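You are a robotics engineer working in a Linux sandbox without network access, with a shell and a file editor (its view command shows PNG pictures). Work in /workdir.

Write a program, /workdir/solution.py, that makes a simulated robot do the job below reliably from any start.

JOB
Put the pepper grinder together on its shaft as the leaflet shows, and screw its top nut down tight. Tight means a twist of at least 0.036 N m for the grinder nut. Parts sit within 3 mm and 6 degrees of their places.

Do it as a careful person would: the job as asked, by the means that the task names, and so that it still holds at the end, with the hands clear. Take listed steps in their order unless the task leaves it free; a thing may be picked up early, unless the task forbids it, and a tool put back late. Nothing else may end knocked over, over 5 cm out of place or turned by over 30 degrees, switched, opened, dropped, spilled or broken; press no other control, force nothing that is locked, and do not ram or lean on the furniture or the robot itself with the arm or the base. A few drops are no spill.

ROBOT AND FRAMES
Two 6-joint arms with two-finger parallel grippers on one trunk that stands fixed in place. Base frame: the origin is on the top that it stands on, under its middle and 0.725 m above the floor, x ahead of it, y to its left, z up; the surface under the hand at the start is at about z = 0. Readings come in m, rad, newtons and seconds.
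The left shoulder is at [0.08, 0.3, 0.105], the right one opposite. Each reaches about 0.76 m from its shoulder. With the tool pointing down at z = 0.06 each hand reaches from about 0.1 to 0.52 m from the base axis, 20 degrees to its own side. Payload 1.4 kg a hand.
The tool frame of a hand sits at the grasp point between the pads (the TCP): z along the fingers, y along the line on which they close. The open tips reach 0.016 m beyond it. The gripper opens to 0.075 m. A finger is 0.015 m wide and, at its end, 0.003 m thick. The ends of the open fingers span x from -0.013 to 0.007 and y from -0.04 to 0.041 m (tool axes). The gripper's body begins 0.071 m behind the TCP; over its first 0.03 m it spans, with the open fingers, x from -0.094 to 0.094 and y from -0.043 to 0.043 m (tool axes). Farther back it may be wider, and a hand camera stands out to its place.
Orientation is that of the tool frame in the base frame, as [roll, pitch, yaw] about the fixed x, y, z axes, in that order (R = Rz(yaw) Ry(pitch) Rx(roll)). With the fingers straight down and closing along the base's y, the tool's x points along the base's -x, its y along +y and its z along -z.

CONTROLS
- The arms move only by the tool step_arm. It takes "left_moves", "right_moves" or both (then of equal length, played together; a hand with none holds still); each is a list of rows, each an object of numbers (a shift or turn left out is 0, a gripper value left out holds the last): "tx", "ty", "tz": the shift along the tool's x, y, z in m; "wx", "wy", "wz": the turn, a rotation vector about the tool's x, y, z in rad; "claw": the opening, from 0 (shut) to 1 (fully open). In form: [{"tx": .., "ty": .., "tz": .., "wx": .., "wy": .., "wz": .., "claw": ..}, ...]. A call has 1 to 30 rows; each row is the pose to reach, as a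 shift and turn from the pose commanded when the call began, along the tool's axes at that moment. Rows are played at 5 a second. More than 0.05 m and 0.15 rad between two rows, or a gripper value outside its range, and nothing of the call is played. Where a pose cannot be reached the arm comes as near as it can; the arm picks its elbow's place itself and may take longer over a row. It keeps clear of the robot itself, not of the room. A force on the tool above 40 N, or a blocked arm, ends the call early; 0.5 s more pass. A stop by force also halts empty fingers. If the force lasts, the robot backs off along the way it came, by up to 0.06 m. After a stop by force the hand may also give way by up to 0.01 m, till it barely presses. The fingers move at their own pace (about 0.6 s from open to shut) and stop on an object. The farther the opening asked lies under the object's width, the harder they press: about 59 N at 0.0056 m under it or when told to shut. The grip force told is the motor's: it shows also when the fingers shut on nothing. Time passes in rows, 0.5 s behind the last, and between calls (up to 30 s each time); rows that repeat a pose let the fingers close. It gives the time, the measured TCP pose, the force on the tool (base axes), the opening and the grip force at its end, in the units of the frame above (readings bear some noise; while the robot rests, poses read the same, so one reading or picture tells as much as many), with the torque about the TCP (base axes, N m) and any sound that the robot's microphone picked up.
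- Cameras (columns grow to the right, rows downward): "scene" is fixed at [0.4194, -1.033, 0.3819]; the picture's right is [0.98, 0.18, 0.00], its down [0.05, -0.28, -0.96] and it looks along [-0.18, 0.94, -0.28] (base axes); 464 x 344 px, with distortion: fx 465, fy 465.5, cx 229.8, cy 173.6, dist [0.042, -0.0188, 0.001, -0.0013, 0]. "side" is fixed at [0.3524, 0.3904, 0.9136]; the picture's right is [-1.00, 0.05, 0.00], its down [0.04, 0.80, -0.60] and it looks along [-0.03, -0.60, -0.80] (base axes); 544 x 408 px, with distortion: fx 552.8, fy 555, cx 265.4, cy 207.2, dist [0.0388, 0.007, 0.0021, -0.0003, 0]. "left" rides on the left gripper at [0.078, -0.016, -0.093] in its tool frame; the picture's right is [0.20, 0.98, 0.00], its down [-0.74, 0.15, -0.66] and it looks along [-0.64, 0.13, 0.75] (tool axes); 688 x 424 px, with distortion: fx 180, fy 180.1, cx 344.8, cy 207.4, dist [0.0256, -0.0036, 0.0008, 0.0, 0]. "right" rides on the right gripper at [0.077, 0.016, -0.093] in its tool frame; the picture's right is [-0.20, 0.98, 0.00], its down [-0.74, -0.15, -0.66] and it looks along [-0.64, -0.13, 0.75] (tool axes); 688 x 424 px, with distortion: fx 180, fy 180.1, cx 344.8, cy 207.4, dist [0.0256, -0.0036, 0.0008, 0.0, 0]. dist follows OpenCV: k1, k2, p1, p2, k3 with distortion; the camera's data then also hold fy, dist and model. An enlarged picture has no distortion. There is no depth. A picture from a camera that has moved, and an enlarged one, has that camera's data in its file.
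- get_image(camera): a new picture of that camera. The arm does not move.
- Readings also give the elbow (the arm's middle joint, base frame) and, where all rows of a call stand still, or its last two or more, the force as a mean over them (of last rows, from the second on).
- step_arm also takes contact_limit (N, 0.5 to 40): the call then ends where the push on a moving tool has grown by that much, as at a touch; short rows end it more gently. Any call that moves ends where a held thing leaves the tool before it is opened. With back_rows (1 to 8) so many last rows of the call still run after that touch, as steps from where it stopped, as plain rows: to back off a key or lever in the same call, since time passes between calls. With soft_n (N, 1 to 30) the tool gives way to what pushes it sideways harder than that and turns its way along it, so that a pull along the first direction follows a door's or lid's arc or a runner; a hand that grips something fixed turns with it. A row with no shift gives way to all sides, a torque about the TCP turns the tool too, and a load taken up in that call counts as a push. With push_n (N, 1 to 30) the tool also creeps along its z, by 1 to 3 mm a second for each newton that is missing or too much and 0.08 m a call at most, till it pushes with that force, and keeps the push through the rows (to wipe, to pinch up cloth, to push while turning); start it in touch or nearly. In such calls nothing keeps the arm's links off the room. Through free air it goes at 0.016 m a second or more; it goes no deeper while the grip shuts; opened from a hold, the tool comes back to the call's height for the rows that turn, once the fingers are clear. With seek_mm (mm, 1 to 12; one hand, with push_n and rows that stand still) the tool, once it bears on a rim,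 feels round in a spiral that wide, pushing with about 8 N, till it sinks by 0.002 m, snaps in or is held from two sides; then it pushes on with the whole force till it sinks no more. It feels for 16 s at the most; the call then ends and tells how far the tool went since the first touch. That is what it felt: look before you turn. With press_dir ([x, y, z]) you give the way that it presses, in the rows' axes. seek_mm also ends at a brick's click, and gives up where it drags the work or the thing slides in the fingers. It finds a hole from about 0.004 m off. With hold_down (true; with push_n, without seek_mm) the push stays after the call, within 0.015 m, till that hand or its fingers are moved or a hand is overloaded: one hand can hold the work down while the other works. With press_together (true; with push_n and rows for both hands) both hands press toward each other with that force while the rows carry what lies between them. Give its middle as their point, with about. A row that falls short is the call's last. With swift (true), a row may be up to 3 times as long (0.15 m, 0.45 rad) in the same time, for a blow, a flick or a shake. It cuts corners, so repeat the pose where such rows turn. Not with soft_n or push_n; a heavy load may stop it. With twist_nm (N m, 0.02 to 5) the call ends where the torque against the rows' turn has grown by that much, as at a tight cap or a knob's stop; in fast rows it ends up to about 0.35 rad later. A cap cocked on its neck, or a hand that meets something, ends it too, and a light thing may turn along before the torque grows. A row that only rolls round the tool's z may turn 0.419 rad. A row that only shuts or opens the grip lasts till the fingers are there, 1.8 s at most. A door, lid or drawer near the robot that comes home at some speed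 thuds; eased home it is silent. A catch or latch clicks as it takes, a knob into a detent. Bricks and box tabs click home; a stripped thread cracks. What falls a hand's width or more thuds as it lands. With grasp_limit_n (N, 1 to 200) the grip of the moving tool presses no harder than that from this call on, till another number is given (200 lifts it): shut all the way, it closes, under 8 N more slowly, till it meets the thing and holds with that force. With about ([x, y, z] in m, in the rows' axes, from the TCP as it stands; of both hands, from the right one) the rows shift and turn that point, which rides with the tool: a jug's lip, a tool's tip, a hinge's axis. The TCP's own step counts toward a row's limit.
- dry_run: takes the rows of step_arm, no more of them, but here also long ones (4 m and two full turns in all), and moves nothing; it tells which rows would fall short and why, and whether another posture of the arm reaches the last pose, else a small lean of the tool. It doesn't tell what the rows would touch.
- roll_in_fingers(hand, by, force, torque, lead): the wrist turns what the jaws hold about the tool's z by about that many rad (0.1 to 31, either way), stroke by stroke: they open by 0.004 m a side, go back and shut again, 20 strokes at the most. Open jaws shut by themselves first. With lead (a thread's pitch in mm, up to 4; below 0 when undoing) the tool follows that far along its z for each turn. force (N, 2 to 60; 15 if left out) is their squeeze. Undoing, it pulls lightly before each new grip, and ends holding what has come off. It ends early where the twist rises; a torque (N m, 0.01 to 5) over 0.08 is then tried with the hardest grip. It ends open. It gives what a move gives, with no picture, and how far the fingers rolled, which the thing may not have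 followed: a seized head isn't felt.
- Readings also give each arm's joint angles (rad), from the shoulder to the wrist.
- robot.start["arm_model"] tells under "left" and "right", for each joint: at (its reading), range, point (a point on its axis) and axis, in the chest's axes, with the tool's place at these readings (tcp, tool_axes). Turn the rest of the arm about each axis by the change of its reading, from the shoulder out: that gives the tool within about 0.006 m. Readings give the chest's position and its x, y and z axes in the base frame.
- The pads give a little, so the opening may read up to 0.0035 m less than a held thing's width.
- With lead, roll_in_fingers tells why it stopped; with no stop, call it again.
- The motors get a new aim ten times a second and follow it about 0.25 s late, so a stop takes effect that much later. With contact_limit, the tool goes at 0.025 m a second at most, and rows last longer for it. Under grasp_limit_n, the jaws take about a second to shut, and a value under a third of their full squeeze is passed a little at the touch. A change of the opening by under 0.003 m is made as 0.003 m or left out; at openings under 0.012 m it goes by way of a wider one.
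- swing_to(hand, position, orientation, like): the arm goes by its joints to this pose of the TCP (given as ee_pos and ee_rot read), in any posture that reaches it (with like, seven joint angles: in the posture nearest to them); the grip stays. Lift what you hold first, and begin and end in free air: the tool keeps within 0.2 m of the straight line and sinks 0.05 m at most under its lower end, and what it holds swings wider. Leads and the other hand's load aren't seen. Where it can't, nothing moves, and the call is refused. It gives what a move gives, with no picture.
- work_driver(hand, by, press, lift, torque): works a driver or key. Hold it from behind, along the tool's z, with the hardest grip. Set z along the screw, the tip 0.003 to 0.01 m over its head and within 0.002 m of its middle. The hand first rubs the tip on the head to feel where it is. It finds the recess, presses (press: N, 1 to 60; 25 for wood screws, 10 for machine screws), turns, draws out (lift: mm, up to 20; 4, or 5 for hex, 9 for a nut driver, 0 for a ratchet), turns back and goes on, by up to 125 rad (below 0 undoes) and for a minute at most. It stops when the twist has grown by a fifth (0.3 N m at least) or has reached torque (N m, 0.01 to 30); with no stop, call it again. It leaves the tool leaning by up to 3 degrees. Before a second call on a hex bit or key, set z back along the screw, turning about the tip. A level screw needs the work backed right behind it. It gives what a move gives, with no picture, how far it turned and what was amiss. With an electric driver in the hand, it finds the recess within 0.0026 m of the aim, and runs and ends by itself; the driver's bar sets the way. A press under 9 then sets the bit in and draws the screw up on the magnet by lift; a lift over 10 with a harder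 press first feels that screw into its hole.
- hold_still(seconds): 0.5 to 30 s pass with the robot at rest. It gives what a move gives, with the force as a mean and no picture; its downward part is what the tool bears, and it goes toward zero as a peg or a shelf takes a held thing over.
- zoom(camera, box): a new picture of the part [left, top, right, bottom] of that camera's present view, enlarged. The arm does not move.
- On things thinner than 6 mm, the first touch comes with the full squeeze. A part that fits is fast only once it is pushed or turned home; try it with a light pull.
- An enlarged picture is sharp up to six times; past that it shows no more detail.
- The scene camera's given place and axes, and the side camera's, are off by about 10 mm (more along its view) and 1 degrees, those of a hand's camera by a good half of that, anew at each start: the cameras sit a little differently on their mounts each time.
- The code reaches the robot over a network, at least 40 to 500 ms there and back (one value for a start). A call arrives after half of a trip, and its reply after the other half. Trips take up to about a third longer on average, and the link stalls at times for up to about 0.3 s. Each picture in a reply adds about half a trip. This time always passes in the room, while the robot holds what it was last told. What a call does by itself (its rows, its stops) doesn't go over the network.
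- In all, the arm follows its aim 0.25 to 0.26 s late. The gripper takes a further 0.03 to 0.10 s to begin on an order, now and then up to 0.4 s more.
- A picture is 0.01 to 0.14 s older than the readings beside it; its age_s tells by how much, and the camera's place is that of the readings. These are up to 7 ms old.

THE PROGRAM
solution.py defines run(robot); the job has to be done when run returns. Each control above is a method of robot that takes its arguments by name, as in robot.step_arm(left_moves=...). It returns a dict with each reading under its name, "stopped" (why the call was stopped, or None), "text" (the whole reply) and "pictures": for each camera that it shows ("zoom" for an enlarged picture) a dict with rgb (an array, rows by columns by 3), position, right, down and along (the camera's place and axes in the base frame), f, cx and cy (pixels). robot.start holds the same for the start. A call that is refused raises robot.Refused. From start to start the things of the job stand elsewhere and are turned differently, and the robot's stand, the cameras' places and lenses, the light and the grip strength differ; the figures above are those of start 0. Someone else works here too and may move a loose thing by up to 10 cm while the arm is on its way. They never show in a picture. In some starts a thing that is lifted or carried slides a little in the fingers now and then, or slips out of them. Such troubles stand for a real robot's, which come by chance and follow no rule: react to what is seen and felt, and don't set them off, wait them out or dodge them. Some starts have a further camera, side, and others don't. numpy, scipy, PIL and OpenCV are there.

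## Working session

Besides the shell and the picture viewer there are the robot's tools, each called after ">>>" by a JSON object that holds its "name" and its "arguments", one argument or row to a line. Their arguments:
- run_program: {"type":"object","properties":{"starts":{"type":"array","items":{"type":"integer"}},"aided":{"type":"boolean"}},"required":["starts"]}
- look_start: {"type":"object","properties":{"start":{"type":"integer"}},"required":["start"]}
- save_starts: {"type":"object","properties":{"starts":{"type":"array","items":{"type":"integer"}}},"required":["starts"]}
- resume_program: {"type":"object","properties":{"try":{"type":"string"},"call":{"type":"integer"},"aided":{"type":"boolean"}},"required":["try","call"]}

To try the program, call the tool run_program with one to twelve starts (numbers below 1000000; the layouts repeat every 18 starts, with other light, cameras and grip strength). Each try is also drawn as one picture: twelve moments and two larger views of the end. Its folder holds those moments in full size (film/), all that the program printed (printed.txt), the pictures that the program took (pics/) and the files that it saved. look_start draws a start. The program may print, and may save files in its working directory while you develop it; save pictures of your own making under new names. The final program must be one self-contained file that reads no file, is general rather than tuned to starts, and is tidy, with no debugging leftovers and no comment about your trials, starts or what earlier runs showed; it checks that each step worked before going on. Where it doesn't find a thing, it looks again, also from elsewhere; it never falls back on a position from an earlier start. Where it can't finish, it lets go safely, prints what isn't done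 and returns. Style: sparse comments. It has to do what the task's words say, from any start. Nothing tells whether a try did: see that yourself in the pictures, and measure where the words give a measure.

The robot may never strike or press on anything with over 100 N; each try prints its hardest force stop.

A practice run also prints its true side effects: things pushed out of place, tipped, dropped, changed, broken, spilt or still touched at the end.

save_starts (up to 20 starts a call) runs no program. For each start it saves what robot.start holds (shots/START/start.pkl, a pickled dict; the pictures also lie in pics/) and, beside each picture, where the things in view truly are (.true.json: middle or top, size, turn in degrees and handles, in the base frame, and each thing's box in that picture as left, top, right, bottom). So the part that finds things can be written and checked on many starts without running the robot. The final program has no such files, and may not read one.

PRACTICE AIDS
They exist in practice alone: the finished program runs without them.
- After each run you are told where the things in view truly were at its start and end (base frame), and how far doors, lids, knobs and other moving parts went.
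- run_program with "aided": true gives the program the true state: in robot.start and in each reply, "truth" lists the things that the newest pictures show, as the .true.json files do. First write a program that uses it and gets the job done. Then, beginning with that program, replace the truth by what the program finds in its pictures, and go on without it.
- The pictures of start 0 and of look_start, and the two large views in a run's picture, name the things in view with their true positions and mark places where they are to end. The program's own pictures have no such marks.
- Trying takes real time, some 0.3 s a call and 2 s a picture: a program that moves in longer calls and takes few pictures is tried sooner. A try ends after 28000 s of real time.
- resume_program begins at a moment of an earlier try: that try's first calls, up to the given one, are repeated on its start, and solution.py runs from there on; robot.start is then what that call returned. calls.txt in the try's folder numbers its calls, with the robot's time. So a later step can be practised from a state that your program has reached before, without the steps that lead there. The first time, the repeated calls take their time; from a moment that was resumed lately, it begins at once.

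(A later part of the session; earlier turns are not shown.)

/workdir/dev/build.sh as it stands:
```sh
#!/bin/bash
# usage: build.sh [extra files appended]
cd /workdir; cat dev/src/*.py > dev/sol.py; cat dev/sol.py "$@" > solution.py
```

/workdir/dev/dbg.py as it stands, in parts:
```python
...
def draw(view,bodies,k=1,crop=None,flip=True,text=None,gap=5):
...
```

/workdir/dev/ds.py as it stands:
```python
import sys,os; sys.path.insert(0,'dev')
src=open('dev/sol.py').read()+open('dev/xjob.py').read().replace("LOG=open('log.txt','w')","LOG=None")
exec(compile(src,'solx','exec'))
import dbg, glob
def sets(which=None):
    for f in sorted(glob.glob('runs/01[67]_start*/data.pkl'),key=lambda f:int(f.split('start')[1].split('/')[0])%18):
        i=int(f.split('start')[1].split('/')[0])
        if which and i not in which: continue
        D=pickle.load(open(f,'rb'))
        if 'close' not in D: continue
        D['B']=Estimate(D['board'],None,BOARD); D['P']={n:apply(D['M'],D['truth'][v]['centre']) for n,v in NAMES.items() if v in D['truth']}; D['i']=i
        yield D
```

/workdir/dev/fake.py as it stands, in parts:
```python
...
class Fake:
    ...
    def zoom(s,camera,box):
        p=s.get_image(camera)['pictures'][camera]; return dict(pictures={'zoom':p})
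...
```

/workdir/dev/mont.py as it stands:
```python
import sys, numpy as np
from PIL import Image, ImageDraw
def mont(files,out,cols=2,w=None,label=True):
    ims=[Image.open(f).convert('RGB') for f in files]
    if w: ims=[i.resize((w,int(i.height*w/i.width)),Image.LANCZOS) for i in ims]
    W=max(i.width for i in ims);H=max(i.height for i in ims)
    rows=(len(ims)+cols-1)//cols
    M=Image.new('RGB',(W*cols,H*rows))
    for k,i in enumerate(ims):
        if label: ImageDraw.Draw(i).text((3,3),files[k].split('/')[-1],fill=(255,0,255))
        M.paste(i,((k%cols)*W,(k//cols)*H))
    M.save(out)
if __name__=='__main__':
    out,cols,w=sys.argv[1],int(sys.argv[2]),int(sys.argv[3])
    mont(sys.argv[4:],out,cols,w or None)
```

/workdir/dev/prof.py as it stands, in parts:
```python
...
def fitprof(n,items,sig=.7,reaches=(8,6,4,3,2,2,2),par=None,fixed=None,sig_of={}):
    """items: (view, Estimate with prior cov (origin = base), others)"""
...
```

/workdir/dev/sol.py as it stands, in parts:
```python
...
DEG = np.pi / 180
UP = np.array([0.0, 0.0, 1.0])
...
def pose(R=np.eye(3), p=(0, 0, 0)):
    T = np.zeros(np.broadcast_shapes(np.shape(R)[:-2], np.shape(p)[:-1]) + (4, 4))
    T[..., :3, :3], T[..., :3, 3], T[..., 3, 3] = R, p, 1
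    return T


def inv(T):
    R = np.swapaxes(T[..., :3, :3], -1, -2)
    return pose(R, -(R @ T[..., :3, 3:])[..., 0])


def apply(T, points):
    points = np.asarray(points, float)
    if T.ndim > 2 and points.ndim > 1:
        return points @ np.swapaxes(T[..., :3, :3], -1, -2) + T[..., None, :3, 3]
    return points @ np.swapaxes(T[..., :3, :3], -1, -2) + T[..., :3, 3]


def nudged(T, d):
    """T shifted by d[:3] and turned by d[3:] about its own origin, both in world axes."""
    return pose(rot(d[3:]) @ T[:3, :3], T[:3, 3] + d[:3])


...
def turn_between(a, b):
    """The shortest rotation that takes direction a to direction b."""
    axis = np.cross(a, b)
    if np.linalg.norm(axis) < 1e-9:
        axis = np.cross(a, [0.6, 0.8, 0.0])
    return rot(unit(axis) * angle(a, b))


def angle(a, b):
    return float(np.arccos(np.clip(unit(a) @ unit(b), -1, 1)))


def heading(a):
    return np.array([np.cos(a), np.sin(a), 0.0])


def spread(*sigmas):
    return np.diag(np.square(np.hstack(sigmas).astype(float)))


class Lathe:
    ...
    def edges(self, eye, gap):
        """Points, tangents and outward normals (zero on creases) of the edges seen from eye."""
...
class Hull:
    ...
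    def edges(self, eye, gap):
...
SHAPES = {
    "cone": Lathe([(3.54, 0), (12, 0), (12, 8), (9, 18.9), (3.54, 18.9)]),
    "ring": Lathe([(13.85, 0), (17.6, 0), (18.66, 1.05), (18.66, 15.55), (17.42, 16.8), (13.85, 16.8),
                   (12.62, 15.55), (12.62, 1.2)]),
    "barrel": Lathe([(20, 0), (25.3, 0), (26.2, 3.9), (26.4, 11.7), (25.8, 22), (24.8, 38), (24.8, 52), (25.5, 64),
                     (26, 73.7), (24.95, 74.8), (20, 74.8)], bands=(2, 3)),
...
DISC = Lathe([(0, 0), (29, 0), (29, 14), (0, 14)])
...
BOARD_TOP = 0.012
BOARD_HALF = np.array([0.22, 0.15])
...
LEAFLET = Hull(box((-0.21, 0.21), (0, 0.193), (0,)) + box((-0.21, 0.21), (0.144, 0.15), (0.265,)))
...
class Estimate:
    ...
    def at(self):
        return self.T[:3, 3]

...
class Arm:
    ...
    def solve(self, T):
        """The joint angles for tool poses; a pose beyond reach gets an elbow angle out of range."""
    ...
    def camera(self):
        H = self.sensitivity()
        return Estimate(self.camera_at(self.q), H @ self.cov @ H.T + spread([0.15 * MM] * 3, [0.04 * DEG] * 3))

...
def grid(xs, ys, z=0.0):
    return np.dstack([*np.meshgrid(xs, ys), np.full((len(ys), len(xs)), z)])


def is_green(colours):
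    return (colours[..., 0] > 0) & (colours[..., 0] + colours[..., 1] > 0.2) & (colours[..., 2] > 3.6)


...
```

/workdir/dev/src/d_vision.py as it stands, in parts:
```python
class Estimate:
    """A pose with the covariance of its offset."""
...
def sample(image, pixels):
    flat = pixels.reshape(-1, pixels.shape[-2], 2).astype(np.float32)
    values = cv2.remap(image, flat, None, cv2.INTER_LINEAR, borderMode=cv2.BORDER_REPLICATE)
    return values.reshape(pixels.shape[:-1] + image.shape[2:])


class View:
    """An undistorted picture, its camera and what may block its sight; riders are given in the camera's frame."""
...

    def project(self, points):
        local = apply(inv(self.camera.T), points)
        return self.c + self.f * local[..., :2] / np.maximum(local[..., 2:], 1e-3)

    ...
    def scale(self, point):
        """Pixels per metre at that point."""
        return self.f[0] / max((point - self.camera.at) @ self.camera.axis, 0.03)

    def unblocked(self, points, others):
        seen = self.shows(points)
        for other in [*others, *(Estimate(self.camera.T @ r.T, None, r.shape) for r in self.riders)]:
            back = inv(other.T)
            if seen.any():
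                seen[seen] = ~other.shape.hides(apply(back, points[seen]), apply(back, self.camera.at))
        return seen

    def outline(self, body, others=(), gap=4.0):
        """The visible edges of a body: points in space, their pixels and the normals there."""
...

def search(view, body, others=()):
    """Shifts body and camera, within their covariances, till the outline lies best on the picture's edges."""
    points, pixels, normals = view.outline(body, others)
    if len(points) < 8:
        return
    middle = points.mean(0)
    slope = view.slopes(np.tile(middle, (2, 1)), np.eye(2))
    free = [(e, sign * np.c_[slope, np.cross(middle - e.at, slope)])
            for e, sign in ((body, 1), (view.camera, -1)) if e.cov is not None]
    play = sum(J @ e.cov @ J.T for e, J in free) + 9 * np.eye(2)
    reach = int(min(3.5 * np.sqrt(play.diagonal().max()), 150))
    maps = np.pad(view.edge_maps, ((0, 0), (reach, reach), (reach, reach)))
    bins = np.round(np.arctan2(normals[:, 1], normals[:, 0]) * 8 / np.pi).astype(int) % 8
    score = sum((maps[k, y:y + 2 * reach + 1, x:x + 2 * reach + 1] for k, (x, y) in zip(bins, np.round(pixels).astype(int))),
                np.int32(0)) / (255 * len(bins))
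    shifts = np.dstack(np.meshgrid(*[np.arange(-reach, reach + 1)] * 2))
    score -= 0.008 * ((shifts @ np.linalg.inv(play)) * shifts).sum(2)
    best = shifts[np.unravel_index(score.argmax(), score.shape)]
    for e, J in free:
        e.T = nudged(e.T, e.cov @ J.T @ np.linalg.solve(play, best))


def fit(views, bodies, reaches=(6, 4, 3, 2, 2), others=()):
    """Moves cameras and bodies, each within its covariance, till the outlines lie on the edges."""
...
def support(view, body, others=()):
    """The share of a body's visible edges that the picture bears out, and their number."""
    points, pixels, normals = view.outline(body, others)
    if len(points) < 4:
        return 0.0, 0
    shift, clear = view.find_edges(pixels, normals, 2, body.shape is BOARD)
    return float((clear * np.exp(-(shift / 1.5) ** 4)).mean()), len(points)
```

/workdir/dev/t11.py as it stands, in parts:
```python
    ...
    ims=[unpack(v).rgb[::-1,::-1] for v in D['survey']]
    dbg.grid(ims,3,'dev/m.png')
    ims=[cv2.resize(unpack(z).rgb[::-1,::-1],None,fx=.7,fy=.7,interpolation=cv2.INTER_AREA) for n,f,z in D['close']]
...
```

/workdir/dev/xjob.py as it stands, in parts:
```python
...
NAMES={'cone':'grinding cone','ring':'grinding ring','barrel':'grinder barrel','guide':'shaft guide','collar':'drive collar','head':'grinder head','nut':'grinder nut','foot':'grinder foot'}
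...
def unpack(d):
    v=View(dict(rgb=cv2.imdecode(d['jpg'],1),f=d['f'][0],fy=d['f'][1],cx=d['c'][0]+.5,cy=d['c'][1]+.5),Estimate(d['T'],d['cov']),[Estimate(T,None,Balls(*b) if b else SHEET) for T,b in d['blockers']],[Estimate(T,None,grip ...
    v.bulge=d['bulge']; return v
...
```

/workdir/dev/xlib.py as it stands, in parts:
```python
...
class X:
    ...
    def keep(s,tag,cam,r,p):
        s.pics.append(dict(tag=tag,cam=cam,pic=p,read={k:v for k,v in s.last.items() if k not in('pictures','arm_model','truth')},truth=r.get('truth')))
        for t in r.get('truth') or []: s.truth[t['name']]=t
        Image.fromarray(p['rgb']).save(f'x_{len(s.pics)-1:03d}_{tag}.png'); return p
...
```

```bash
cd /workdir
cp dev/src/g1_find.py dev/old_g1_find.py
cat > dev/src/g1_find.py <<'E'


# Colours (see View.colours) relative to the board's, and how much they vary.
TINTS = dict(
    board=((0, 0, 0), (0.04, 0.05, 0.17)), table=((-0.43, 0.3, -0.2), (0.045, 0.14, 0.2)),
    cone=((-0.15, -0.2, 0.32), (0.04, 0.05, 0.14)), ring=((-0.13, -0.15, -1.7), (0.1, 0.2, 0.4)),
    barrel=((-0.64, 0.6, -1.1), (0.08, 0.25, 0.25)), guide=((-0.69, 0.9, -0.14), (0.07, 0.35, 0.14)),
    collar=((-0.31, 1.3, -0.44), (0.06, 0.4, 0.2)), head=((-0.6, 0.25, -0.9), (0.09, 0.2, 0.2)),
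    nut=((-0.17, -0.17, -0.1), (0.05, 0.08, 0.25)), foot=((-0.17, -0.19, -0.05), (0.04, 0.05, 0.2)))


def ground_level(board, points):
    return BOARD_TOP * (np.abs(apply(inv(board.T), points)[..., :2]) < BOARD_HALF).all(-1)


def board_colour(view, board):
    points = apply(board.T, grid(np.arange(-10, 11) * 0.02, np.arange(-7, 8) * 0.02, BOARD_TOP)).reshape(-1, 3)
    colours = view.colours(points)[view.unblocked(points, view.blockers)]
    colours = colours[is_green(colours)]
    return np.median(colours, 0) if len(colours) > 8 else np.array([0.14, 0.26, 5.05])


def likeness(view, board, name, points):
    """How likely the colour at each point is that of this part, and not that of the board or the table."""
    colours = view.colours(points) - board_colour(view, board)
    odds = [(1 + (((colours - usual) / vary) ** 2).sum(-1) / 6) ** -4.5 for usual, vary in
            (TINTS[name], TINTS["board"], TINTS["table"])]
    return odds[0] / (sum(odds) + 0.02)


def spots(views, board, name, known):
    """The places where these views show a patch of the part's colour and size, and how clearly; the best first."""
    cell, shape = 0.002, DISC if name == "foot" else SHAPES[name]
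    points = apply(board.T, grid(np.arange(-270, 270) * cell, np.arange(-240, 240) * cell))
    height = min(shape.radius, shape.height / 2)
    points[..., 2] = ground_level(board, points) + height
    total, weights = np.zeros(points.shape[:2]), np.full(points.shape[:2], 0.05)
    for view in views:
        sight = view.camera.at - points
        behind = (points - sight * height / sight[..., 2:] * (name == "cone"))[1::3, 1::3]
        seen = view.unblocked(behind.reshape(-1, 3), [*view.blockers, *known]).reshape(behind.shape[:2])
        weight = np.kron(seen, np.ones((3, 3))) * sight[..., 2] / np.linalg.norm(sight, axis=2) ** 3 / 11
        total += weight * likeness(view, board, name, points)
        weights += weight
    size = 0.7 * shape.radius / cell
    inner, outer = (ndimage.gaussian_filter(total / weights, k * size) for k in (0.7, 2))
    blobs = inner - outer
    peaks = (blobs == ndimage.maximum_filter(blobs, 15)) & (blobs > 0.04)
    spots.debug = total / weights, blobs, weights
    order = np.argsort(-blobs[peaks])
    return points[peaks][order], blobs[peaks][order]
E
python - <<'E'
import re
p='dev/src/d_vision.py'; s=open(p).read()
s=s.replace('''    flat = pixels.reshape(-1, pixels.shape[-2], 2).astype(np.float32)''','''    flat = pixels.reshape(-1, pixels.shape[-2], 2).astype(np.float32)''')
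open(p,'w').write(s)
E
bash dev/build.sh
cat > dev/t10.py <<'E'
from ds import *
ims=[]
show=os.environ.get('SHOW')
for D in sets([int(x) for x in sys.argv[1:]]):
    V=[unpack(v) for v in D['survey']]; t=time.time()
    for v in V: v.blockers[-1].T=D['leaflet']
    out=[]; known=[Estimate(D['leaflet'],None,LEAFLET)]
    for n in ('guide','barrel','head','foot','ring','cone','collar','nut'):
        if n not in D['P']: continue
        P=D['P'][n]
        S,sc=spots(V,D['B'],n,known); odd,blobs,w=spots.debug
        if not len(S): out.append(n[:3]+' none'); continue
        d=np.linalg.norm((S-P)[:,:2],axis=1); k=d.argmin(); out.append('%s %d:%.2f(%.2f)/%2.0f'%(n[:3],k,sc[k],np.r_[np.delete(sc,k),0].max(),d[k]*1e3))
        known.append(Estimate(pose(p=P),None,SHAPES[n]))
        if n==show:
            im=np.dstack([odd*255,odd*255,np.maximum(odd*255,(w<.2)*90)]).clip(0,255).astype(np.uint8)
            for k,p in enumerate(S):
                u=(apply(inv(D['board']),p)[:2]+[.54,.48])/.002; cv2.circle(im,tuple(u.astype(int)),8,(255,0,0),1)
            u=(apply(inv(D['board']),P)[:2]+[.54,.48])/.002; cv2.circle(im,tuple(u.astype(int)),14,(0,255,0),1)
            cv2.putText(im,str(D['i']),(4,14),0,.5,(255,0,255)); ims.append(im)
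    print(D['i'],' '.join(out),'t %.1f'%(time.time()-t))
if ims: dbg.grid(ims[:6],3,'dev/m.png')
E
python dev/t10.py
```

```text
0 gui 0:0.57(0.07)/ 2 bar 0:0.49(0.44)/14 hea 0:0.51(0.22)/ 3 foo 0:0.59(0.28)/ 5 rin 0:0.41(0.37)/10 con 0:0.51(0.32)/ 4 col 0:0.40(0.14)/ 3 nut 0:0.53(0.43)/ 3 t 8.4
19 gui 0:0.56(0.00)/ 4 bar 0:0.42(0.40)/ 9 hea 0:0.53(0.19)/ 3 foo 0:0.60(0.32)/ 4 rin 0:0.36(0.32)/11 con 0:0.54(0.25)/ 5 col 0:0.39(0.14)/ 1 nut 0:0.57(0.42)/ 3 t 8.3
2 gui 0:0.56(0.00)/ 6 bar 0:0.46(0.40)/10 hea 0:0.47(0.19)/ 3 foo 0:0.59(0.28)/ 3 rin 1:0.39(0.47)/10 con 0:0.54(0.35)/ 5 col 0:0.41(0.15)/ 0 nut 0:0.56(0.46)/ 3 t 8.1
21 gui 0:0.57(0.00)/ 3 bar 1:0.39(0.41)/43 hea 0:0.45(0.26)/ 5 foo 0:0.60(0.31)/ 4 rin 0:0.40(0.35)/10 con 0:0.54(0.29)/ 2 col 0:0.46(0.09)/ 0 nut 0:0.57(0.39)/ 2 t 8.5
4 gui 0:0.57(0.00)/ 6 bar 0:0.50(0.49)/ 6 hea 0:0.53(0.30)/ 4 foo 0:0.59(0.32)/ 4 rin 0:0.48(0.33)/10 con 0:0.49(0.35)/ 3 col 0:0.46(0.18)/ 3 nut 0:0.55(0.40)/ 5 t 8.6
23 gui 0:0.54(0.17)/ 5 bar 1:0.30(0.33)/15 hea 0:0.32(0.25)/11 foo 0:0.55(0.24)/ 3 rin 0:0.42(0.23)/10 con 0:0.45(0.39)/ 2 col 0:0.42(0.14)/ 1 nut 0:0.53(0.46)/ 6 t 8.4
6 gui 0:0.53(0.00)/ 9 bar 0:0.48(0.36)/ 9 hea 0:0.39(0.29)/ 5 foo 0:0.60(0.30)/ 4 rin 0:0.42(0.34)/ 3 con 0:0.50(0.27)/ 3 col 0:0.36(0.34)/ 5 nut 0:0.54(0.43)/ 4 t 10.2
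8 gui 0:0.54(0.00)/ 4 bar 0:0.51(0.41)/ 8 hea 0:0.50(0.24)/ 4 foo 0:0.60(0.28)/ 2 rin 2:0.34(0.36)/11 con 0:0.52(0.36)/ 4 col 0:0.35(0.14)/ 2 nut 0:0.58(0.45)/ 3 t 7.5
27 gui 0:0.51(0.00)/ 4 bar 0:0.42(0.36)/ 9 hea 0:0.43(0.19)/ 3 foo 0:0.57(0.26)/ 3 rin 0:0.40(0.11)/ 8 con 0:0.47(0.26)/ 4 col 0:0.39(0.17)/ 2 nut 0:0.53(0.42)/ 5 t 8.8
10 gui 0:0.57(0.00)/ 4 bar 0:0.43(0.30)/10 hea 0:0.43(0.24)/20 foo 0:0.59(0.30)/ 5 rin 0:0.42(0.17)/ 3 con 0:0.52(0.40)/ 3 col 0:0.38(0.12)/ 2 nut 0:0.58(0.43)/ 2 t 9.3
29 gui 0:0.55(0.00)/ 4 bar 0:0.50(0.43)/ 4 hea 0:0.51(0.29)/ 3 foo 0:0.53(0.31)/ 2 rin 0:0.36(0.36)/ 9 con 0:0.50(0.21)/ 4 col 0:0.42(0.10)/ 1 nut 0:0.56(0.45)/ 5 t 8.5
12 gui 0:0.56(0.04)/ 4 bar 0:0.46(0.43)/ 8 hea 0:0.48(0.24)/ 5 foo 0:0.60(0.27)/ 3 rin 1:0.35(0.35)/ 8 con 0:0.50(0.32)/ 4 col 0:0.45(0.18)/ 1 nut 0:0.55(0.45)/ 3 t 8.9
49 gui 0:0.43(0.05)/ 9 bar 0:0.44(0.36)/ 6 hea 0:0.44(0.21)/17 foo 0:0.58(0.30)/ 6 rin 0:0.42(0.30)/ 9 con 0:0.53(0.20)/ 5 col 0:0.43(0.13)/ 2 nut 0:0.45(0.40)/ 7 t 10.2
31 gui 0:0.19(0.00)/13 bar 0:0.45(0.32)/10 hea 0:0.44(0.23)/16 foo 0:0.57(0.40)/ 6 rin 0:0.37(0.36)/10 con 0:0.54(0.22)/ 5 col 0:0.42(0.13)/ 2 nut 0:0.41(0.40)/ 8 t 9.3
14 gui 0:0.55(0.00)/ 3 bar 1:0.45(0.46)/ 9 hea 0:0.49(0.25)/ 6 foo 0:0.58(0.31)/ 4 rin 0:0.44(0.37)/12 con 0:0.55(0.25)/ 5 col 0:0.37(0.14)/ 2 nut 0:0.44(0.42)/ 8 t 8.6
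33 gui 0:0.41(0.27)/ 8 bar 0:0.48(0.42)/ 8 hea 0:0.44(0.20)/ 7 foo 0:0.56(0.26)/ 4 rin 0:0.36(0.29)/16 con 0:0.50(0.27)/ 4 col 0:0.37(0.10)/ 7 nut 0:0.48(0.40)/ 4 t 8.0
16 gui 0:0.57(0.00)/ 3 bar 0:0.30(0.27)/35 hea 0:0.41(0.27)/ 4 foo 0:0.56(0.25)/ 5 rin 0:0.45(0.35)/ 8 con 0:0.50(0.27)/ 6 col 0:0.45(0.19)/ 1 nut 0:0.57(0.35)/ 4 t 9.1
35 gui 0:0.56(0.00)/ 7 bar 0:0.50(0.32)/13 hea 0:0.42(0.23)/12 foo 0:0.60(0.29)/ 4 rin 3:0.27(0.35)/ 5 con 0:0.49(0.32)/ 3 col 0:0.42(0.10)/ 2 nut 0:0.57(0.42)/ 4 t 8.8
```

```bash
cd /workdir && cat dev/prof.py && python - <<'E'
import pickle
D=pickle.load(open('runs/011_start0/data.pkl','rb')); print(D.keys()); f=D.get('fits'); print(type(f),len(f) if f else 0)
E
```

```text
from t1 import *
def head_prof(p):
    zs=[0,.06,.16,.3,.45,.6,.73,.84,.92,.97]
    return [(p['rh'],0)]+[(p['r%d'%k],z*p['H']) for k,z in enumerate(zs)]+[(p['rh'],p['H'])]
PAR={
'cone':(dict(R=12,H=19,z1=8,rt=9,rh=3.5,rm=10.6),lambda p:[(p['rh'],0),(p['R'],0),(p['R'],p['z1']),(p['rt'],p['H']),(p['rh'],p['H'])],(),'R'),
'ring':(dict(R=19,H=17,c=1.2,ri=12.8,ci=1.2,cb=1.),lambda p:[(p['ri']+p['ci'],0),(p['R']-p['cb'],0),(p['R'],p['cb']),(p['R'],p['H']-p['c']),(p['R']-p['c'],p['H']),(p['ri']+p['ci'],p['H']),(p['ri'],p['H']-p['ci']),(p['ri'],p['ci'])],(),'R'),
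'barrel':(dict(R=26,Rb=26,H=75,b0=3,b1=10,r1=25,r2=24,r3=24.5,r4=25.5,c=1.2,ri=20,r0=25.8),lambda p:[(p['ri'],0),(p['Rb']-1,0),(p['Rb'],p['b0']),(p['r0'],p['b1']),(p['r1'],22),(p['r2'],38),(p['r3'],52),(p['r4'],64),(p['R'],p['H']-p['c']),(p['R']-p['c'],p['H']),(p['ri'],p['H'])],(2,3),'R'),
'guide':(dict(R=24,H=16,rb=18,zf=9,c=.7,rh=3.5,ci=.7),lambda p:[(p['rh'],0),(p['rb'],0),(p['rb'],p['zf']),(p['R'],p['zf']),(p['R'],p['H']-p['c']),(p['R']-p['c'],p['H']),(p['rh']+p['ci'],p['H']),(p['rh'],p['H']-p['ci'])],(),'R'),
'collar':(dict(R=8,H=16,c=.7,rh=3.5,ci=.7,cb=.7),lambda p:[(p['rh']+p['ci'],0),(p['R']-p['cb'],0),(p['R'],p['cb']),(p['R'],p['H']-p['c']),(p['R']-p['c'],p['H']),(p['rh']+p['ci'],p['H']),(p['rh'],p['H']-p['ci']),(p['rh'],p['ci'])],(),'R'),
'head':(dict(H=31,rh=3.5,**{'r%d'%k:r for k,r in enumerate([21,23,25,26,26,24.6,22,18.5,14,9.5])}),head_prof,(),'H'),
'nut':(dict(R=8.85,H=17,g=10,z1=13.8,rt=5.2),lambda p:[(3.5,0),(p['R'],0),(p['R'],p['g']),(p['R'],p['z1']),(p['rt'],p['H']),(0,p['H']),(0,12),(3.5,12)],(2,),'R'),
'foot':(dict(R=29,h=12,c=1,rs=3,H=136,rt=1.6,ct=1.5,cb=1),lambda p:[(0,0),(p['R']-p['cb'],0),(p['R'],p['cb']),(p['R'],p['h']-p['c']),(p['R']-p['c'],p['h']),(p['rs'],p['h']),(p['rs'],p['H']-p['ct']),(p['rt'],p['H']),(0,p['H'])],(),'R'),
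}
def fitprof(n,items,sig=.7,reaches=(8,6,4,3,2,2,2),par=None,fixed=None,sig_of={}):
    """items: (view, Estimate with prior cov (origin = base), others)"""
    p,fn,bands,fx=par or PAR[n]; p=dict(p); fx=fixed or [fx]; keys=[k for k in p if k not in fx]; p0=dict(p); K=len(keys)
    org=[b.T.copy() for v,b,o in items]
    for reach in reaches:
        S=Lathe(fn(p),bands); base=np.array(fn(p),float)
        dP=np.array([(np.array(fn({**p,k:p[k]+1e-3}),float)-base)/1e-3*MM for k in keys])
        N=K+6*len(items); A=np.zeros((N,N)); g=np.zeros(N); Js=[];rs=[];ws=[]
        sg=np.array([sig_of.get(k,sig) for k in keys])
        A[:K,:K]=np.diag(1/sg**2); g[:K]=np.array([p0[k]-p[k] for k in keys])/sg**2
        for m,(v,b,oth) in enumerate(items):
            sl=slice(K+6*m,K+6*m+6); Pi=np.linalg.inv(b.cov); A[sl,sl]=Pi; g[sl]=Pi@offset(org[m],b.T)
            e=Estimate(b.T@pose(p=[0,0,S.height/2]),None,S); P,u,nn=v.outline(e,oth,gap=3); idx=S.debug[v.debug]
            if len(P)<5: continue
            s,c=v.find_edges(u,nn,reach); loc=apply(inv(v.camera.T),P); sl_=nn*v.f/loc[:,2:]; sl_=np.c_[sl_,-(sl_*loc[:,:2]).sum(1)/loc[:,2]]@v.camera.T[:3,:3].T
            J=np.zeros((len(P),N)); J[:,sl]=np.c_[sl_,np.cross(P-b.at,sl_)]
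            l=apply(inv(b.T),P); rad=unit(l*[1,1,0])@b.T[:3,:3].T; i0=idx.astype(int); fr=(idx-i0)[None,:,None]
            d=dP[:,i0]*(1-fr)+dP[:,(i0+1)%len(base)]*fr
            J[:,:K]=(d[...,0]*(sl_*rad).sum(1)+d[...,1]*(sl_@b.axis)).T
            Js.append(J);rs.append(s);ws.append(c**2*min(1,100/len(P))/.4**2)
        J=np.vstack(Js);r=np.hstack(rs);w=np.hstack(ws);st=np.zeros(N)
        for wd in np.geomspace(reach,max(reach/4,.6),5):
            ww=w/(1+((r-J@st)/wd)**2)**2; I=A+(J.T*ww)@J; st=np.linalg.solve(I,g+J.T@(ww*r))
        for k,x in zip(keys,st): p[k]+=x
        for m,(v,b,o) in enumerate(items): b.T=nudged(b.T,st[K+6*m:K+6*m+6])
    sd=np.sqrt(np.diag(np.linalg.inv(I)))[:K]
    print(n,' '.join('%s=%.2f(%.2f)'%(k,p[k],s) for k,s in zip(keys,sd))); print('   ',[tuple(round(float(x),2) for x in v) for v in fn(p)])
    return Lathe(fn(p),bands)
N={'cone':'grinding cone','ring':'grinding ring','barrel':'grinder barrel','guide':'shaft guide','collar':'drive collar','head':'grinder head','nut':'grinder nut','foot':'grinder foot'}
if __name__=='__main__':
    D=pickle.load(open('dev/sets.pkl','rb')); ims=[]
    for n,v in D['sets'].items():
        t=D['truth'][N[n]]; items=[]
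        for p,T,cov,l in v:
            vw=View(p,Estimate(T)); S=SHAPES[n]
            b=Estimate(pose(p=t['centre'][:2]+[BOARD_TOP+S.height/2]),spread([.003,.003,1e-3],[3e-3]*3),S); fit([vw],[b],(20,12,8,5))
            oth=[Estimate(pose(p=[.3322,-.1632,.08]),None,SHAPES['foot'])] if n=='head' else []
            items.append((vw,Estimate(b.T@pose(p=[0,0,-S.height/2]),spread([.003,.003,5e-4],[4e-3]*3)),oth)); items[-1][1].T[2,3]=.012
        S=fitprof(n,items,fixed=['R'] if n in('foot','cone','nut','guide') else ['none'],reaches=(12,10,8,6,4,3,2,2,2))
        for vw,b,o in items:
            e=Estimate(b.T@pose(p=[0,0,S.height/2]),None,S); print('     ',b.at*1e3,support(vw,e))
            ims.append(dbg.draw(vw,[e],k=1.5,crop=(e.at if n!='foot' else e.at+[0,0,-.05 if len(ims)%2==0 else .06],240),gap=8))
    dbg.grid(ims[:8],4,'dev/m.png'); dbg.grid(ims[8:],4,'dev/m2.png')
dict_keys(['start', 'pics', 'truth', 'fits'])
<class 'list'> 66
```

```bash
cd /workdir && python - <<'E'
p='dev/src/d_vision.py'; s=open(p).read()
s=s.replace('''    def project(self, points):
        local = apply(inv(self.camera.T), points)
        return self.c''','''    def reduced(self, factor):
        rgb = cv2.resize(self.rgb, None, fx=factor, fy=factor, interpolation=cv2.INTER_AREA)
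        (f, fy), (cx, cy) = self.f * factor, (self.c + 0.5) * factor
        return View(dict(rgb=rgb, f=f, fy=fy, cx=cx, cy=cy), self.camera, self.blockers, self.riders)

    def project(self, points):
        local = apply(inv(self.camera.T), points)
        return self.c''')
s=s.replace('''def search(view, body, others=()):
    """Shifts body and camera, within their covariances, till the outline lies best on the picture's edges."""
    points, pixels, normals = view.outline(body, others)
    if len(points) < 8:
        return
''','''def search(view, body, others=(), gap=4.0):
    """Shifts body and camera, within their covariances, till the outline lies best on the picture's edges."""
    points, pixels, normals = view.outline(body, others, gap)
    if len(points) < 8:
        return 0.0
''')
s=s.replace('''        e.T = nudged(e.T, e.cov @ J.T @ np.linalg.solve(play, best))
''','''        e.T = nudged(e.T, e.cov @ J.T @ np.linalg.solve(play, best))
    return score.max()
''')
open(p,'w').write(s)
p='dev/src/g1_find.py'; s=open(p).read()
s=s.replace('''    cell, shape = 0.002, DISC if name == "foot" else SHAPES[name]
    points = apply(board.T, grid(np.arange(-270, 270) * cell, np.arange(-240, 240) * cell))''','''    cell, shape = 0.003, DISC if name == "foot" else SHAPES[name]
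    points = apply(board.T, grid(np.arange(-170, 170) * cell, np.arange(-150, 150) * cell))''')
s=s.replace('[1::3, 1::3]','[::2, ::2]').replace('np.ones((3, 3))) * sight','np.ones((2, 2))) * sight').replace('maximum_filter(blobs, 15)','maximum_filter(blobs, 11)')
s+='''

def directions(count):
    """Directions spread evenly over the sphere."""
    z = 1 - (2 * np.arange(count) + 1) / count
    turn = np.arange(count) * np.pi * (3 - 5 ** 0.5)
    return np.c_[np.sqrt(1 - z * z)[:, None] * np.c_[np.cos(turn), np.sin(turn)], z]


RESTS = np.array([UP, -UP] + [heading(a) for a in np.arange(24) * 15 * DEG])
ALIKE_ENDS = ("ring", "collar")


def depth_of(shape, axis):
    """How far a part with this axis reaches below its middle."""
    return (shape.profile @ [np.hypot(axis[0], axis[1]), -axis[2]]).max()


def recognise(views, board, name, point, others):
    """The part near this point, in the pose that these close views bear out best, and how well they do."""
    shape, view = SHAPES[name], views[-1]
    small = view.reduced(min(1, 28 / (shape.bound * view.scale(point))))
    level, doubt = ground_level(board, point), 0.006 + 0.3 * shape.bound
    axes = np.r_[RESTS, directions(160)]
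    guesses = []
    for k, axis in enumerate(axes):
        if axis[2] > -1e-6 or name not in ALIKE_ENDS:
            T = pose(turn_between(UP, axis), [*point[:2], level + depth_of(shape, axis)])
            part = Estimate(T, spread(doubt, doubt, [0] * 4), shape)
            guesses.append((search(small, part, others, 2.5) + 0.05 * (k < len(RESTS)) + (k == 0), part))
    tried, rated = [], []
    for _, part in sorted(guesses, key=lambda guess: -guess[0]):
        if len(rated) < 8 and all(angle(part.axis, axis) > 20 * DEG for axis in tried):
            tried.append(part.axis)
            for these, reaches in (([small], (4, 3, 2)), (views, (8, 5, 3, 2, 2))):
                part.cov = spread(0.005, 0.005, 0.005, [6 * DEG] * 3)
                fit(these, [part], reaches, others)
            shares, counts = np.array([support(v, part, others) for v in views]).T
            rated.append((shares @ counts / (counts.sum() + 5), part))
    recognise.debug = rated
    return max(rated, key=lambda pair: pair[0])[::-1]
'''
open(p,'w').write(s)
E
bash dev/build.sh
cat > dev/t13.py <<'E'
from ds import *
names=sys.argv[1].split(','); rng=np.random.default_rng(0); ims=[]; keep=[]
for D in sets([int(x) for x in sys.argv[2:]]):
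  for n in names:
    Z=[unpack(z) for m,f,z in D['close'] if m==n]
    if not Z: continue
    for z in Z: z.blockers[-1].T=D['leaflet']; z.camera.cov=None
    P=D['P'][n]; p=P+np.r_[rng.normal(0,.003+.15*SHAPES[n].bound,2),0]
    others=[D['B']]+[Estimate(pose(p=q),None,SHAPES[m]) for m,q in D['P'].items() if m!=n]
    line='%2d %s tilt %3s |'%(D['i'],n,D['truth'][NAMES[n]].get('tilt'))
    for vs in ([Z[:1],Z[1:2],Z] if len(Z)>1 else [Z]):
        t=time.time(); e,s=recognise(vs,D['B'],n,p,others)
        alt=max([r for r,q in recognise.debug if angle(q.axis,e.axis)>.35 and (n not in ALIKE_ENDS or angle(q.axis,-e.axis)>.35)]+[0])
        line+=' %.2f(%.2f) t%3.0f d%4.1f z%4.1f |'%(s,alt,angle(e.axis,UP)/DEG,np.linalg.norm((e.at-P)[:2])*1e3,(e.at-P)[2]*1e3)
    print(line,'%.1fs'%(time.time()-t),flush=True); keep.append((D['i'],n,e.T,s))
    if s<float(os.environ.get('LT',0)) or (os.environ.get('ODD') and D['truth'][NAMES[n]].get('tilt')):
        for z in Z:
            k=min(3,110/(e.shape.bound*z.scale(e.at))); ims.append(dbg.draw(z,[e],k=k,crop=(e.at,150),gap=9/k,text='%d %s %.2f'%(D['i'],n,s)))
pickle.dump(keep,open('dev/rec_%s.pkl'%names[0],'wb'))
if ims: dbg.grid(ims[:24],6,'dev/m.png')
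E
(python dev/t13.py head > /tmp/a.txt &  python dev/t13.py guide > /tmp/b.txt; wait); cat /tmp/a.txt /tmp/b.txt
```

```text
 0 head tilt   0 | 0.82(0.72) t  1 d 1.7 z-0.7 | 0.83(0.63) t  1 d 2.5 z-2.5 | 0.82(0.44) t  1 d 2.0 z-0.2 | 1.1s
19 head tilt   0 | 0.83(0.72) t  2 d 0.7 z-2.2 | 0.83(0.69) t  3 d 1.7 z-3.1 | 0.82(0.39) t  1 d 0.4 z-1.5 | 1.2s
 2 head tilt   0 | 0.80(0.62) t  1 d 0.1 z-0.6 | 0.83(0.65) t  2 d 1.5 z-1.6 | 0.81(0.40) t  1 d 0.2 z-0.2 | 1.2s
21 head tilt   0 | 0.72(0.66) t  5 d 0.6 z 0.8 | 0.72(0.67) t  5 d 0.8 z 0.5 | 0.72(0.43) t  5 d 0.6 z 0.2 | 1.2s
 4 head tilt   0 | 0.82(0.70) t  2 d 0.2 z 0.1 | 0.82(0.67) t  1 d 2.5 z-3.1 | 0.79(0.38) t  1 d 0.3 z-0.6 | 1.2s
23 head tilt   0 | 0.77(0.67) t  3 d 1.0 z 0.7 | 0.77(0.59) t  3 d 3.9 z-3.5 | 0.78(0.29) t  3 d 1.0 z 0.7 | 1.1s
 6 head tilt   0 | 0.53(0.52) t 14 d 2.4 z 1.3 | 0.71(0.65) t  4 d 2.3 z-1.8 | 0.57(0.44) t  6 d 0.6 z-1.3 | 1.2s
 8 head tilt   0 | 0.71(0.68) t  2 d 1.3 z-2.5 | 0.77(0.65) t  4 d 2.6 z-4.1 | 0.68(0.55) t  6 d 0.7 z-1.7 | 1.1s
27 head tilt   0 | 0.70(0.68) t  1 d 0.5 z-1.7 | 0.78(0.66) t  2 d 4.4 z-3.9 | 0.68(0.53) t  2 d 0.7 z 0.3 | 1.1s
10 head tilt   0 | 0.72(0.62) t  1 d 0.5 z-0.9 | 0.73(0.66) t  2 d 1.6 z-1.3 | 0.66(0.27) t  3 d 0.4 z-0.8 | 1.2s
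29 head tilt   0 | 0.82(0.68) t  2 d 1.6 z-1.4 | 0.84(0.75) t  2 d 1.4 z-1.7 | 0.81(0.50) t  1 d 0.4 z-0.2 | 1.1s
12 head tilt   0 | 0.76(0.67) t  1 d 2.8 z-2.0 | 0.81(0.64) t  1 d 2.9 z-2.9 | 0.67(0.47) t  2 d 1.3 z 0.7 | 1.1s
49 head tilt   0 | 0.72(0.58) t  3 d 1.0 z-0.6 | 0.76(0.63) t  3 d 0.5 z-1.0 | 0.75(0.54) t  3 d 1.0 z-0.7 | 1.2s
31 head tilt   0 | 0.75(0.66) t  3 d 1.5 z-0.3 | 0.77(0.63) t  3 d 1.3 z-0.5 | 0.77(0.53) t  3 d 1.8 z-0.2 | 1.2s
14 head tilt   0 | 0.79(0.67) t  1 d 0.1 z-1.9 | 0.81(0.72) t  1 d 0.7 z-0.7 | 0.79(0.59) t  2 d 0.8 z-0.6 | 1.3s
33 head tilt   0 | 0.73(0.71) t  1 d 0.3 z-1.2 | 0.79(0.65) t  1 d 2.6 z 0.1 | 0.65(0.49) t  6 d 1.3 z 0.5 | 1.3s
16 head tilt   0 | 0.71(0.69) t  1 d 1.4 z-2.2 | 0.70(0.67) t  6 d 3.4 z 3.1 | 0.70(0.47) t  1 d 1.3 z-1.2 | 1.2s
35 head tilt   0 | 0.77(0.68) t  4 d 2.3 z 1.1 | 0.75(0.45) t  2 d 3.3 z 0.8 | 0.73(0.42) t  2 d 1.9 z 0.1 | 1.2s
 0 guide tilt   0 | 0.79(0.50) t  0 d 1.1 z-0.0 | 0.74(0.53) t  0 d 1.1 z-0.8 | 0.71(0.35) t  0 d 1.1 z 0.3 | 1.8s
19 guide tilt   0 | 0.76(0.53) t  0 d 0.3 z-0.7 | 0.72(0.53) t  1 d 2.6 z-0.4 | 0.67(0.31) t  1 d 1.9 z-2.3 | 1.8s
 2 guide tilt   0 | 0.76(0.59) t  0 d 1.2 z 1.5 | 0.71(0.54) t  0 d 0.7 z-1.0 | 0.73(0.34) t  1 d 0.8 z-0.5 | 1.7s
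21 guide tilt   0 | 0.72(0.50) t  1 d 0.8 z-0.5 | 0.71(0.53) t  1 d 0.9 z-1.4 | 0.70(0.34) t  0 d 0.7 z-0.2 | 1.9s
 4 guide tilt   0 | 0.74(0.53) t  1 d 0.7 z 0.9 | 0.76(0.52) t  1 d 1.5 z-0.5 | 0.75(0.38) t  0 d 1.4 z 0.2 | 1.7s
23 guide tilt   0 | 0.75(0.55) t  1 d 1.0 z 0.1 | 0.71(0.52) t  1 d 3.4 z-2.0 | 0.69(0.35) t  0 d 1.2 z 0.1 | 1.7s
 6 guide tilt   0 | 0.71(0.50) t  0 d 1.1 z-0.7 | 0.68(0.47) t  2 d 1.8 z-2.6 | 0.66(0.27) t  0 d 1.0 z-0.4 | 1.6s
 8 guide tilt   0 | 0.70(0.47) t  1 d 0.7 z-0.7 | 0.66(0.51) t  1 d 0.9 z-0.3 | 0.70(0.30) t  0 d 0.6 z-0.2 | 1.7s
27 guide tilt   0 | 0.66(0.47) t  2 d 2.0 z-2.5 | 0.73(0.51) t  1 d 1.2 z-0.1 | 0.67(0.35) t  1 d 0.6 z-1.0 | 1.7s
10 guide tilt   0 | 0.75(0.50) t  0 d 0.6 z 0.3 | 0.72(0.50) t  0 d 0.7 z-0.4 | 0.72(0.34) t  0 d 0.6 z-0.0 | 1.7s
29 guide tilt   0 | 0.72(0.61) t  1 d 1.7 z 0.4 | 0.69(0.58) t  1 d 0.7 z 0.4 | 0.69(0.35) t  1 d 0.6 z-0.8 | 1.7s
12 guide tilt   0 | 0.75(0.50) t  0 d 0.5 z-0.2 | 0.74(0.52) t  0 d 0.8 z-0.8 | 0.72(0.31) t  0 d 0.4 z-0.3 | 1.7s
49 guide tilt  25 | 0.70(0.47) t 25 d 0.4 z-0.1 | 0.75(0.62) t 26 d 0.3 z 0.5 | 0.73(0.36) t 25 d 0.2 z 0.1 | 1.8s
31 guide tilt  25 | 0.70(0.51) t 25 d 1.2 z 0.9 | 0.74(0.60) t 25 d 1.0 z 1.3 | 0.71(0.36) t 26 d 0.8 z-0.3 | 1.9s
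14 guide tilt   0 | 0.76(0.47) t  1 d 0.3 z-0.4 | 0.72(0.53) t  1 d 0.4 z-0.5 | 0.75(0.25) t  1 d 0.3 z-0.3 | 1.8s
33 guide tilt   0 | 0.74(0.51) t  0 d 0.9 z-0.6 | 0.72(0.49) t  3 d 2.9 z-3.1 | 0.71(0.28) t  0 d 0.7 z-0.2 | 1.7s
16 guide tilt   0 | 0.72(0.55) t  1 d 0.8 z 0.5 | 0.68(0.51) t  1 d 1.7 z-1.9 | 0.68(0.34) t  0 d 0.7 z-0.0 | 1.7s
35 guide tilt   0 | 0.71(0.47) t  0 d 1.2 z-1.0 | 0.76(0.61) t  1 d 0.5 z-0.3 | 0.72(0.34) t  1 d 0.6 z-0.3 | 1.8s
```

```bash
cd /workdir && cat > dev/t14.py <<'E'
from ds import *
import prof
name=sys.argv[1]
rec={i:(T,s) for i,n,T,s in pickle.load(open('dev/rec_%s.pkl'%name,'rb'))}
items=[]
for D in sets():
    if D['truth'][NAMES[name]].get('tilt') or D['i'] not in rec: continue
    T,s=rec[D['i']]
    for m,f,z in D['close']:
        if m!=name: continue
        d=dict(z); v=prof.View(dict(rgb=cv2.imdecode(d['jpg'],1),f=d['f'][0],fy=d['f'][1],cx=d['c'][0]+.5,cy=d['c'][1]+.5),prof.Estimate(d['T']))
        S=prof.SHAPES[name]; zb=.012 if T[2,3]-S.height/2>.006 else 0
        oth=[prof.Estimate(pose(p=q),None,prof.SHAPES[k]) for k,q in D['P'].items() if k!=name]
        e=prof.Estimate(pose(p=[*T[:2,3],zb+S.height/2]),spread([.003,.003,5e-4],[3e-3]*3),S); prof.fit([v],[e],(8,5,3),oth)
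        if prof.support(v,e,oth)[0]<.5: continue
        b=prof.Estimate(pose(p=[*e.at[:2],zb]),spread([.003,.003,6e-4],[4e-3]*3)); items.append((v,b,oth))
print(len(items))
P={}
zs=[0,.04,.1,.18,.28,.39,.5,.61,.71,.8,.88,.94,.98]
S0=prof.SHAPES['head'].profile*1e3; 
P['head']=(dict(H=31.2,rh=3.5,rt=4.2,**{'r%d'%k:float(np.interp(z*31.2,S0[1:,1]+15.6,S0[1:,0])) for k,z in enumerate(zs)}),lambda p:[(p['rh'],0)]+[(p['r%d'%k],z*p['H']) for k,z in enumerate(zs)]+[(p['rh'],p['H'])],(),'rt')
P['guide']=(dict(R=24,H=15.66,rb=18.8,zf=9.2,c=.7,rh=3.5,ci=.7,cb=1.,cz=1.5),lambda p:[(p['rh'],0),(p['rb']-p['cb'],0),(p['rb'],p['cz']),(p['rb'],p['zf']),(p['R'],p['zf']),(p['R'],p['H']-p['c']),(p['R']-p['c'],p['H']),(p['rh']+p['ci'],p['H']),(p['rh'],p['H']-p['ci'])],(),'none')
S=prof.fitprof(name,items,par=P.get(name),fixed=['rt'] if name=='head' else ['none'],sig=1.,reaches=(8,6,4,3,2,2,2,2))
ims=[];ss=[]
for vw,b,o in items:
    e=prof.Estimate(b.T@pose(p=[0,0,S.height/2]),None,S); ss.append(prof.support(vw,e,o)[0])
    k=min(3,150/(S.bound*vw.scale(e.at)))
    if len(ims)<10: ims.append(dbg.draw(vw,[e],k=k,crop=(e.at,190),gap=12/k))
print(np.round(ss,2),np.mean([b.at[2] for v,b,o in items]))
dbg.grid(ims,5,'dev/m_%s.png'%name)
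E
(python dev/t14.py head > /tmp/a.txt 2>&1 &  python dev/t14.py guide > /tmp/b.txt 2>&1; wait); cat /tmp/a.txt /tmp/b.txt; python dev/mont.py dev/m.png 1 1800 dev/m_head.png dev/m_guide.png
```

```text
36
head H=31.22(0.07) rh=3.20(0.02) r0=20.82(0.09) r1=21.86(0.11) r2=23.67(0.06) r3=24.85(0.04) r4=25.83(0.03) r5=26.04(0.02) r6=25.55(0.03) r7=25.01(0.02) r8=23.17(0.04) r9=21.36(0.03) r10=18.09(0.09) r11=14.91(0.09) r12=9.58(1.00)
    [(3.2, 0.0), (20.82, 0.0), (21.86, 1.25), (23.67, 3.12), (24.85, 5.62), (25.83, 8.74), (26.04, 12.18), (25.55, 15.61), (25.01, 19.05), (23.17, 22.17), (21.36, 24.98), (18.09, 27.48), (14.91, 29.35), (9.58, 30.6), (3.2, 31.22)]
[0.86 0.9  0.87 0.9  0.84 0.89 0.75 0.77 0.86 0.88 0.74 0.79 0.75 0.77 0.74 0.71 0.72 0.86 0.74 0.78 0.82 0.92 0.81 0.88 0.79 0.81 0.8  0.82 0.85 0.85 0.81 0.84 0.74 0.73 0.73 0.79] 0.011994436447634593
32
guide R=24.08(0.04) H=14.12(0.23) rb=19.85(0.46) zf=7.83(0.24) c=0.08(0.01) rh=3.26(0.02) ci=0.02(0.03) cb=0.83(0.44) cz=0.96(0.78)
    [(3.26, 0.0), (19.02, 0.0), (19.85, 0.96), (19.85, 7.83), (24.08, 7.83), (24.08, 14.04), (24.0, 14.12), (3.28, 14.12), (3.26, 14.1)]
[0.86 0.82 0.85 0.82 0.84 0.82 0.83 0.82 0.84 0.87 0.83 0.79 0.8  0.74 0.82 0.82 0.76 0.81 0.86 0.87 0.86 0.85 0.85 0.81 0.84 0.84 0.8  0.82 0.76 0.78 0.81 0.83] 0.010503822211699165
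```

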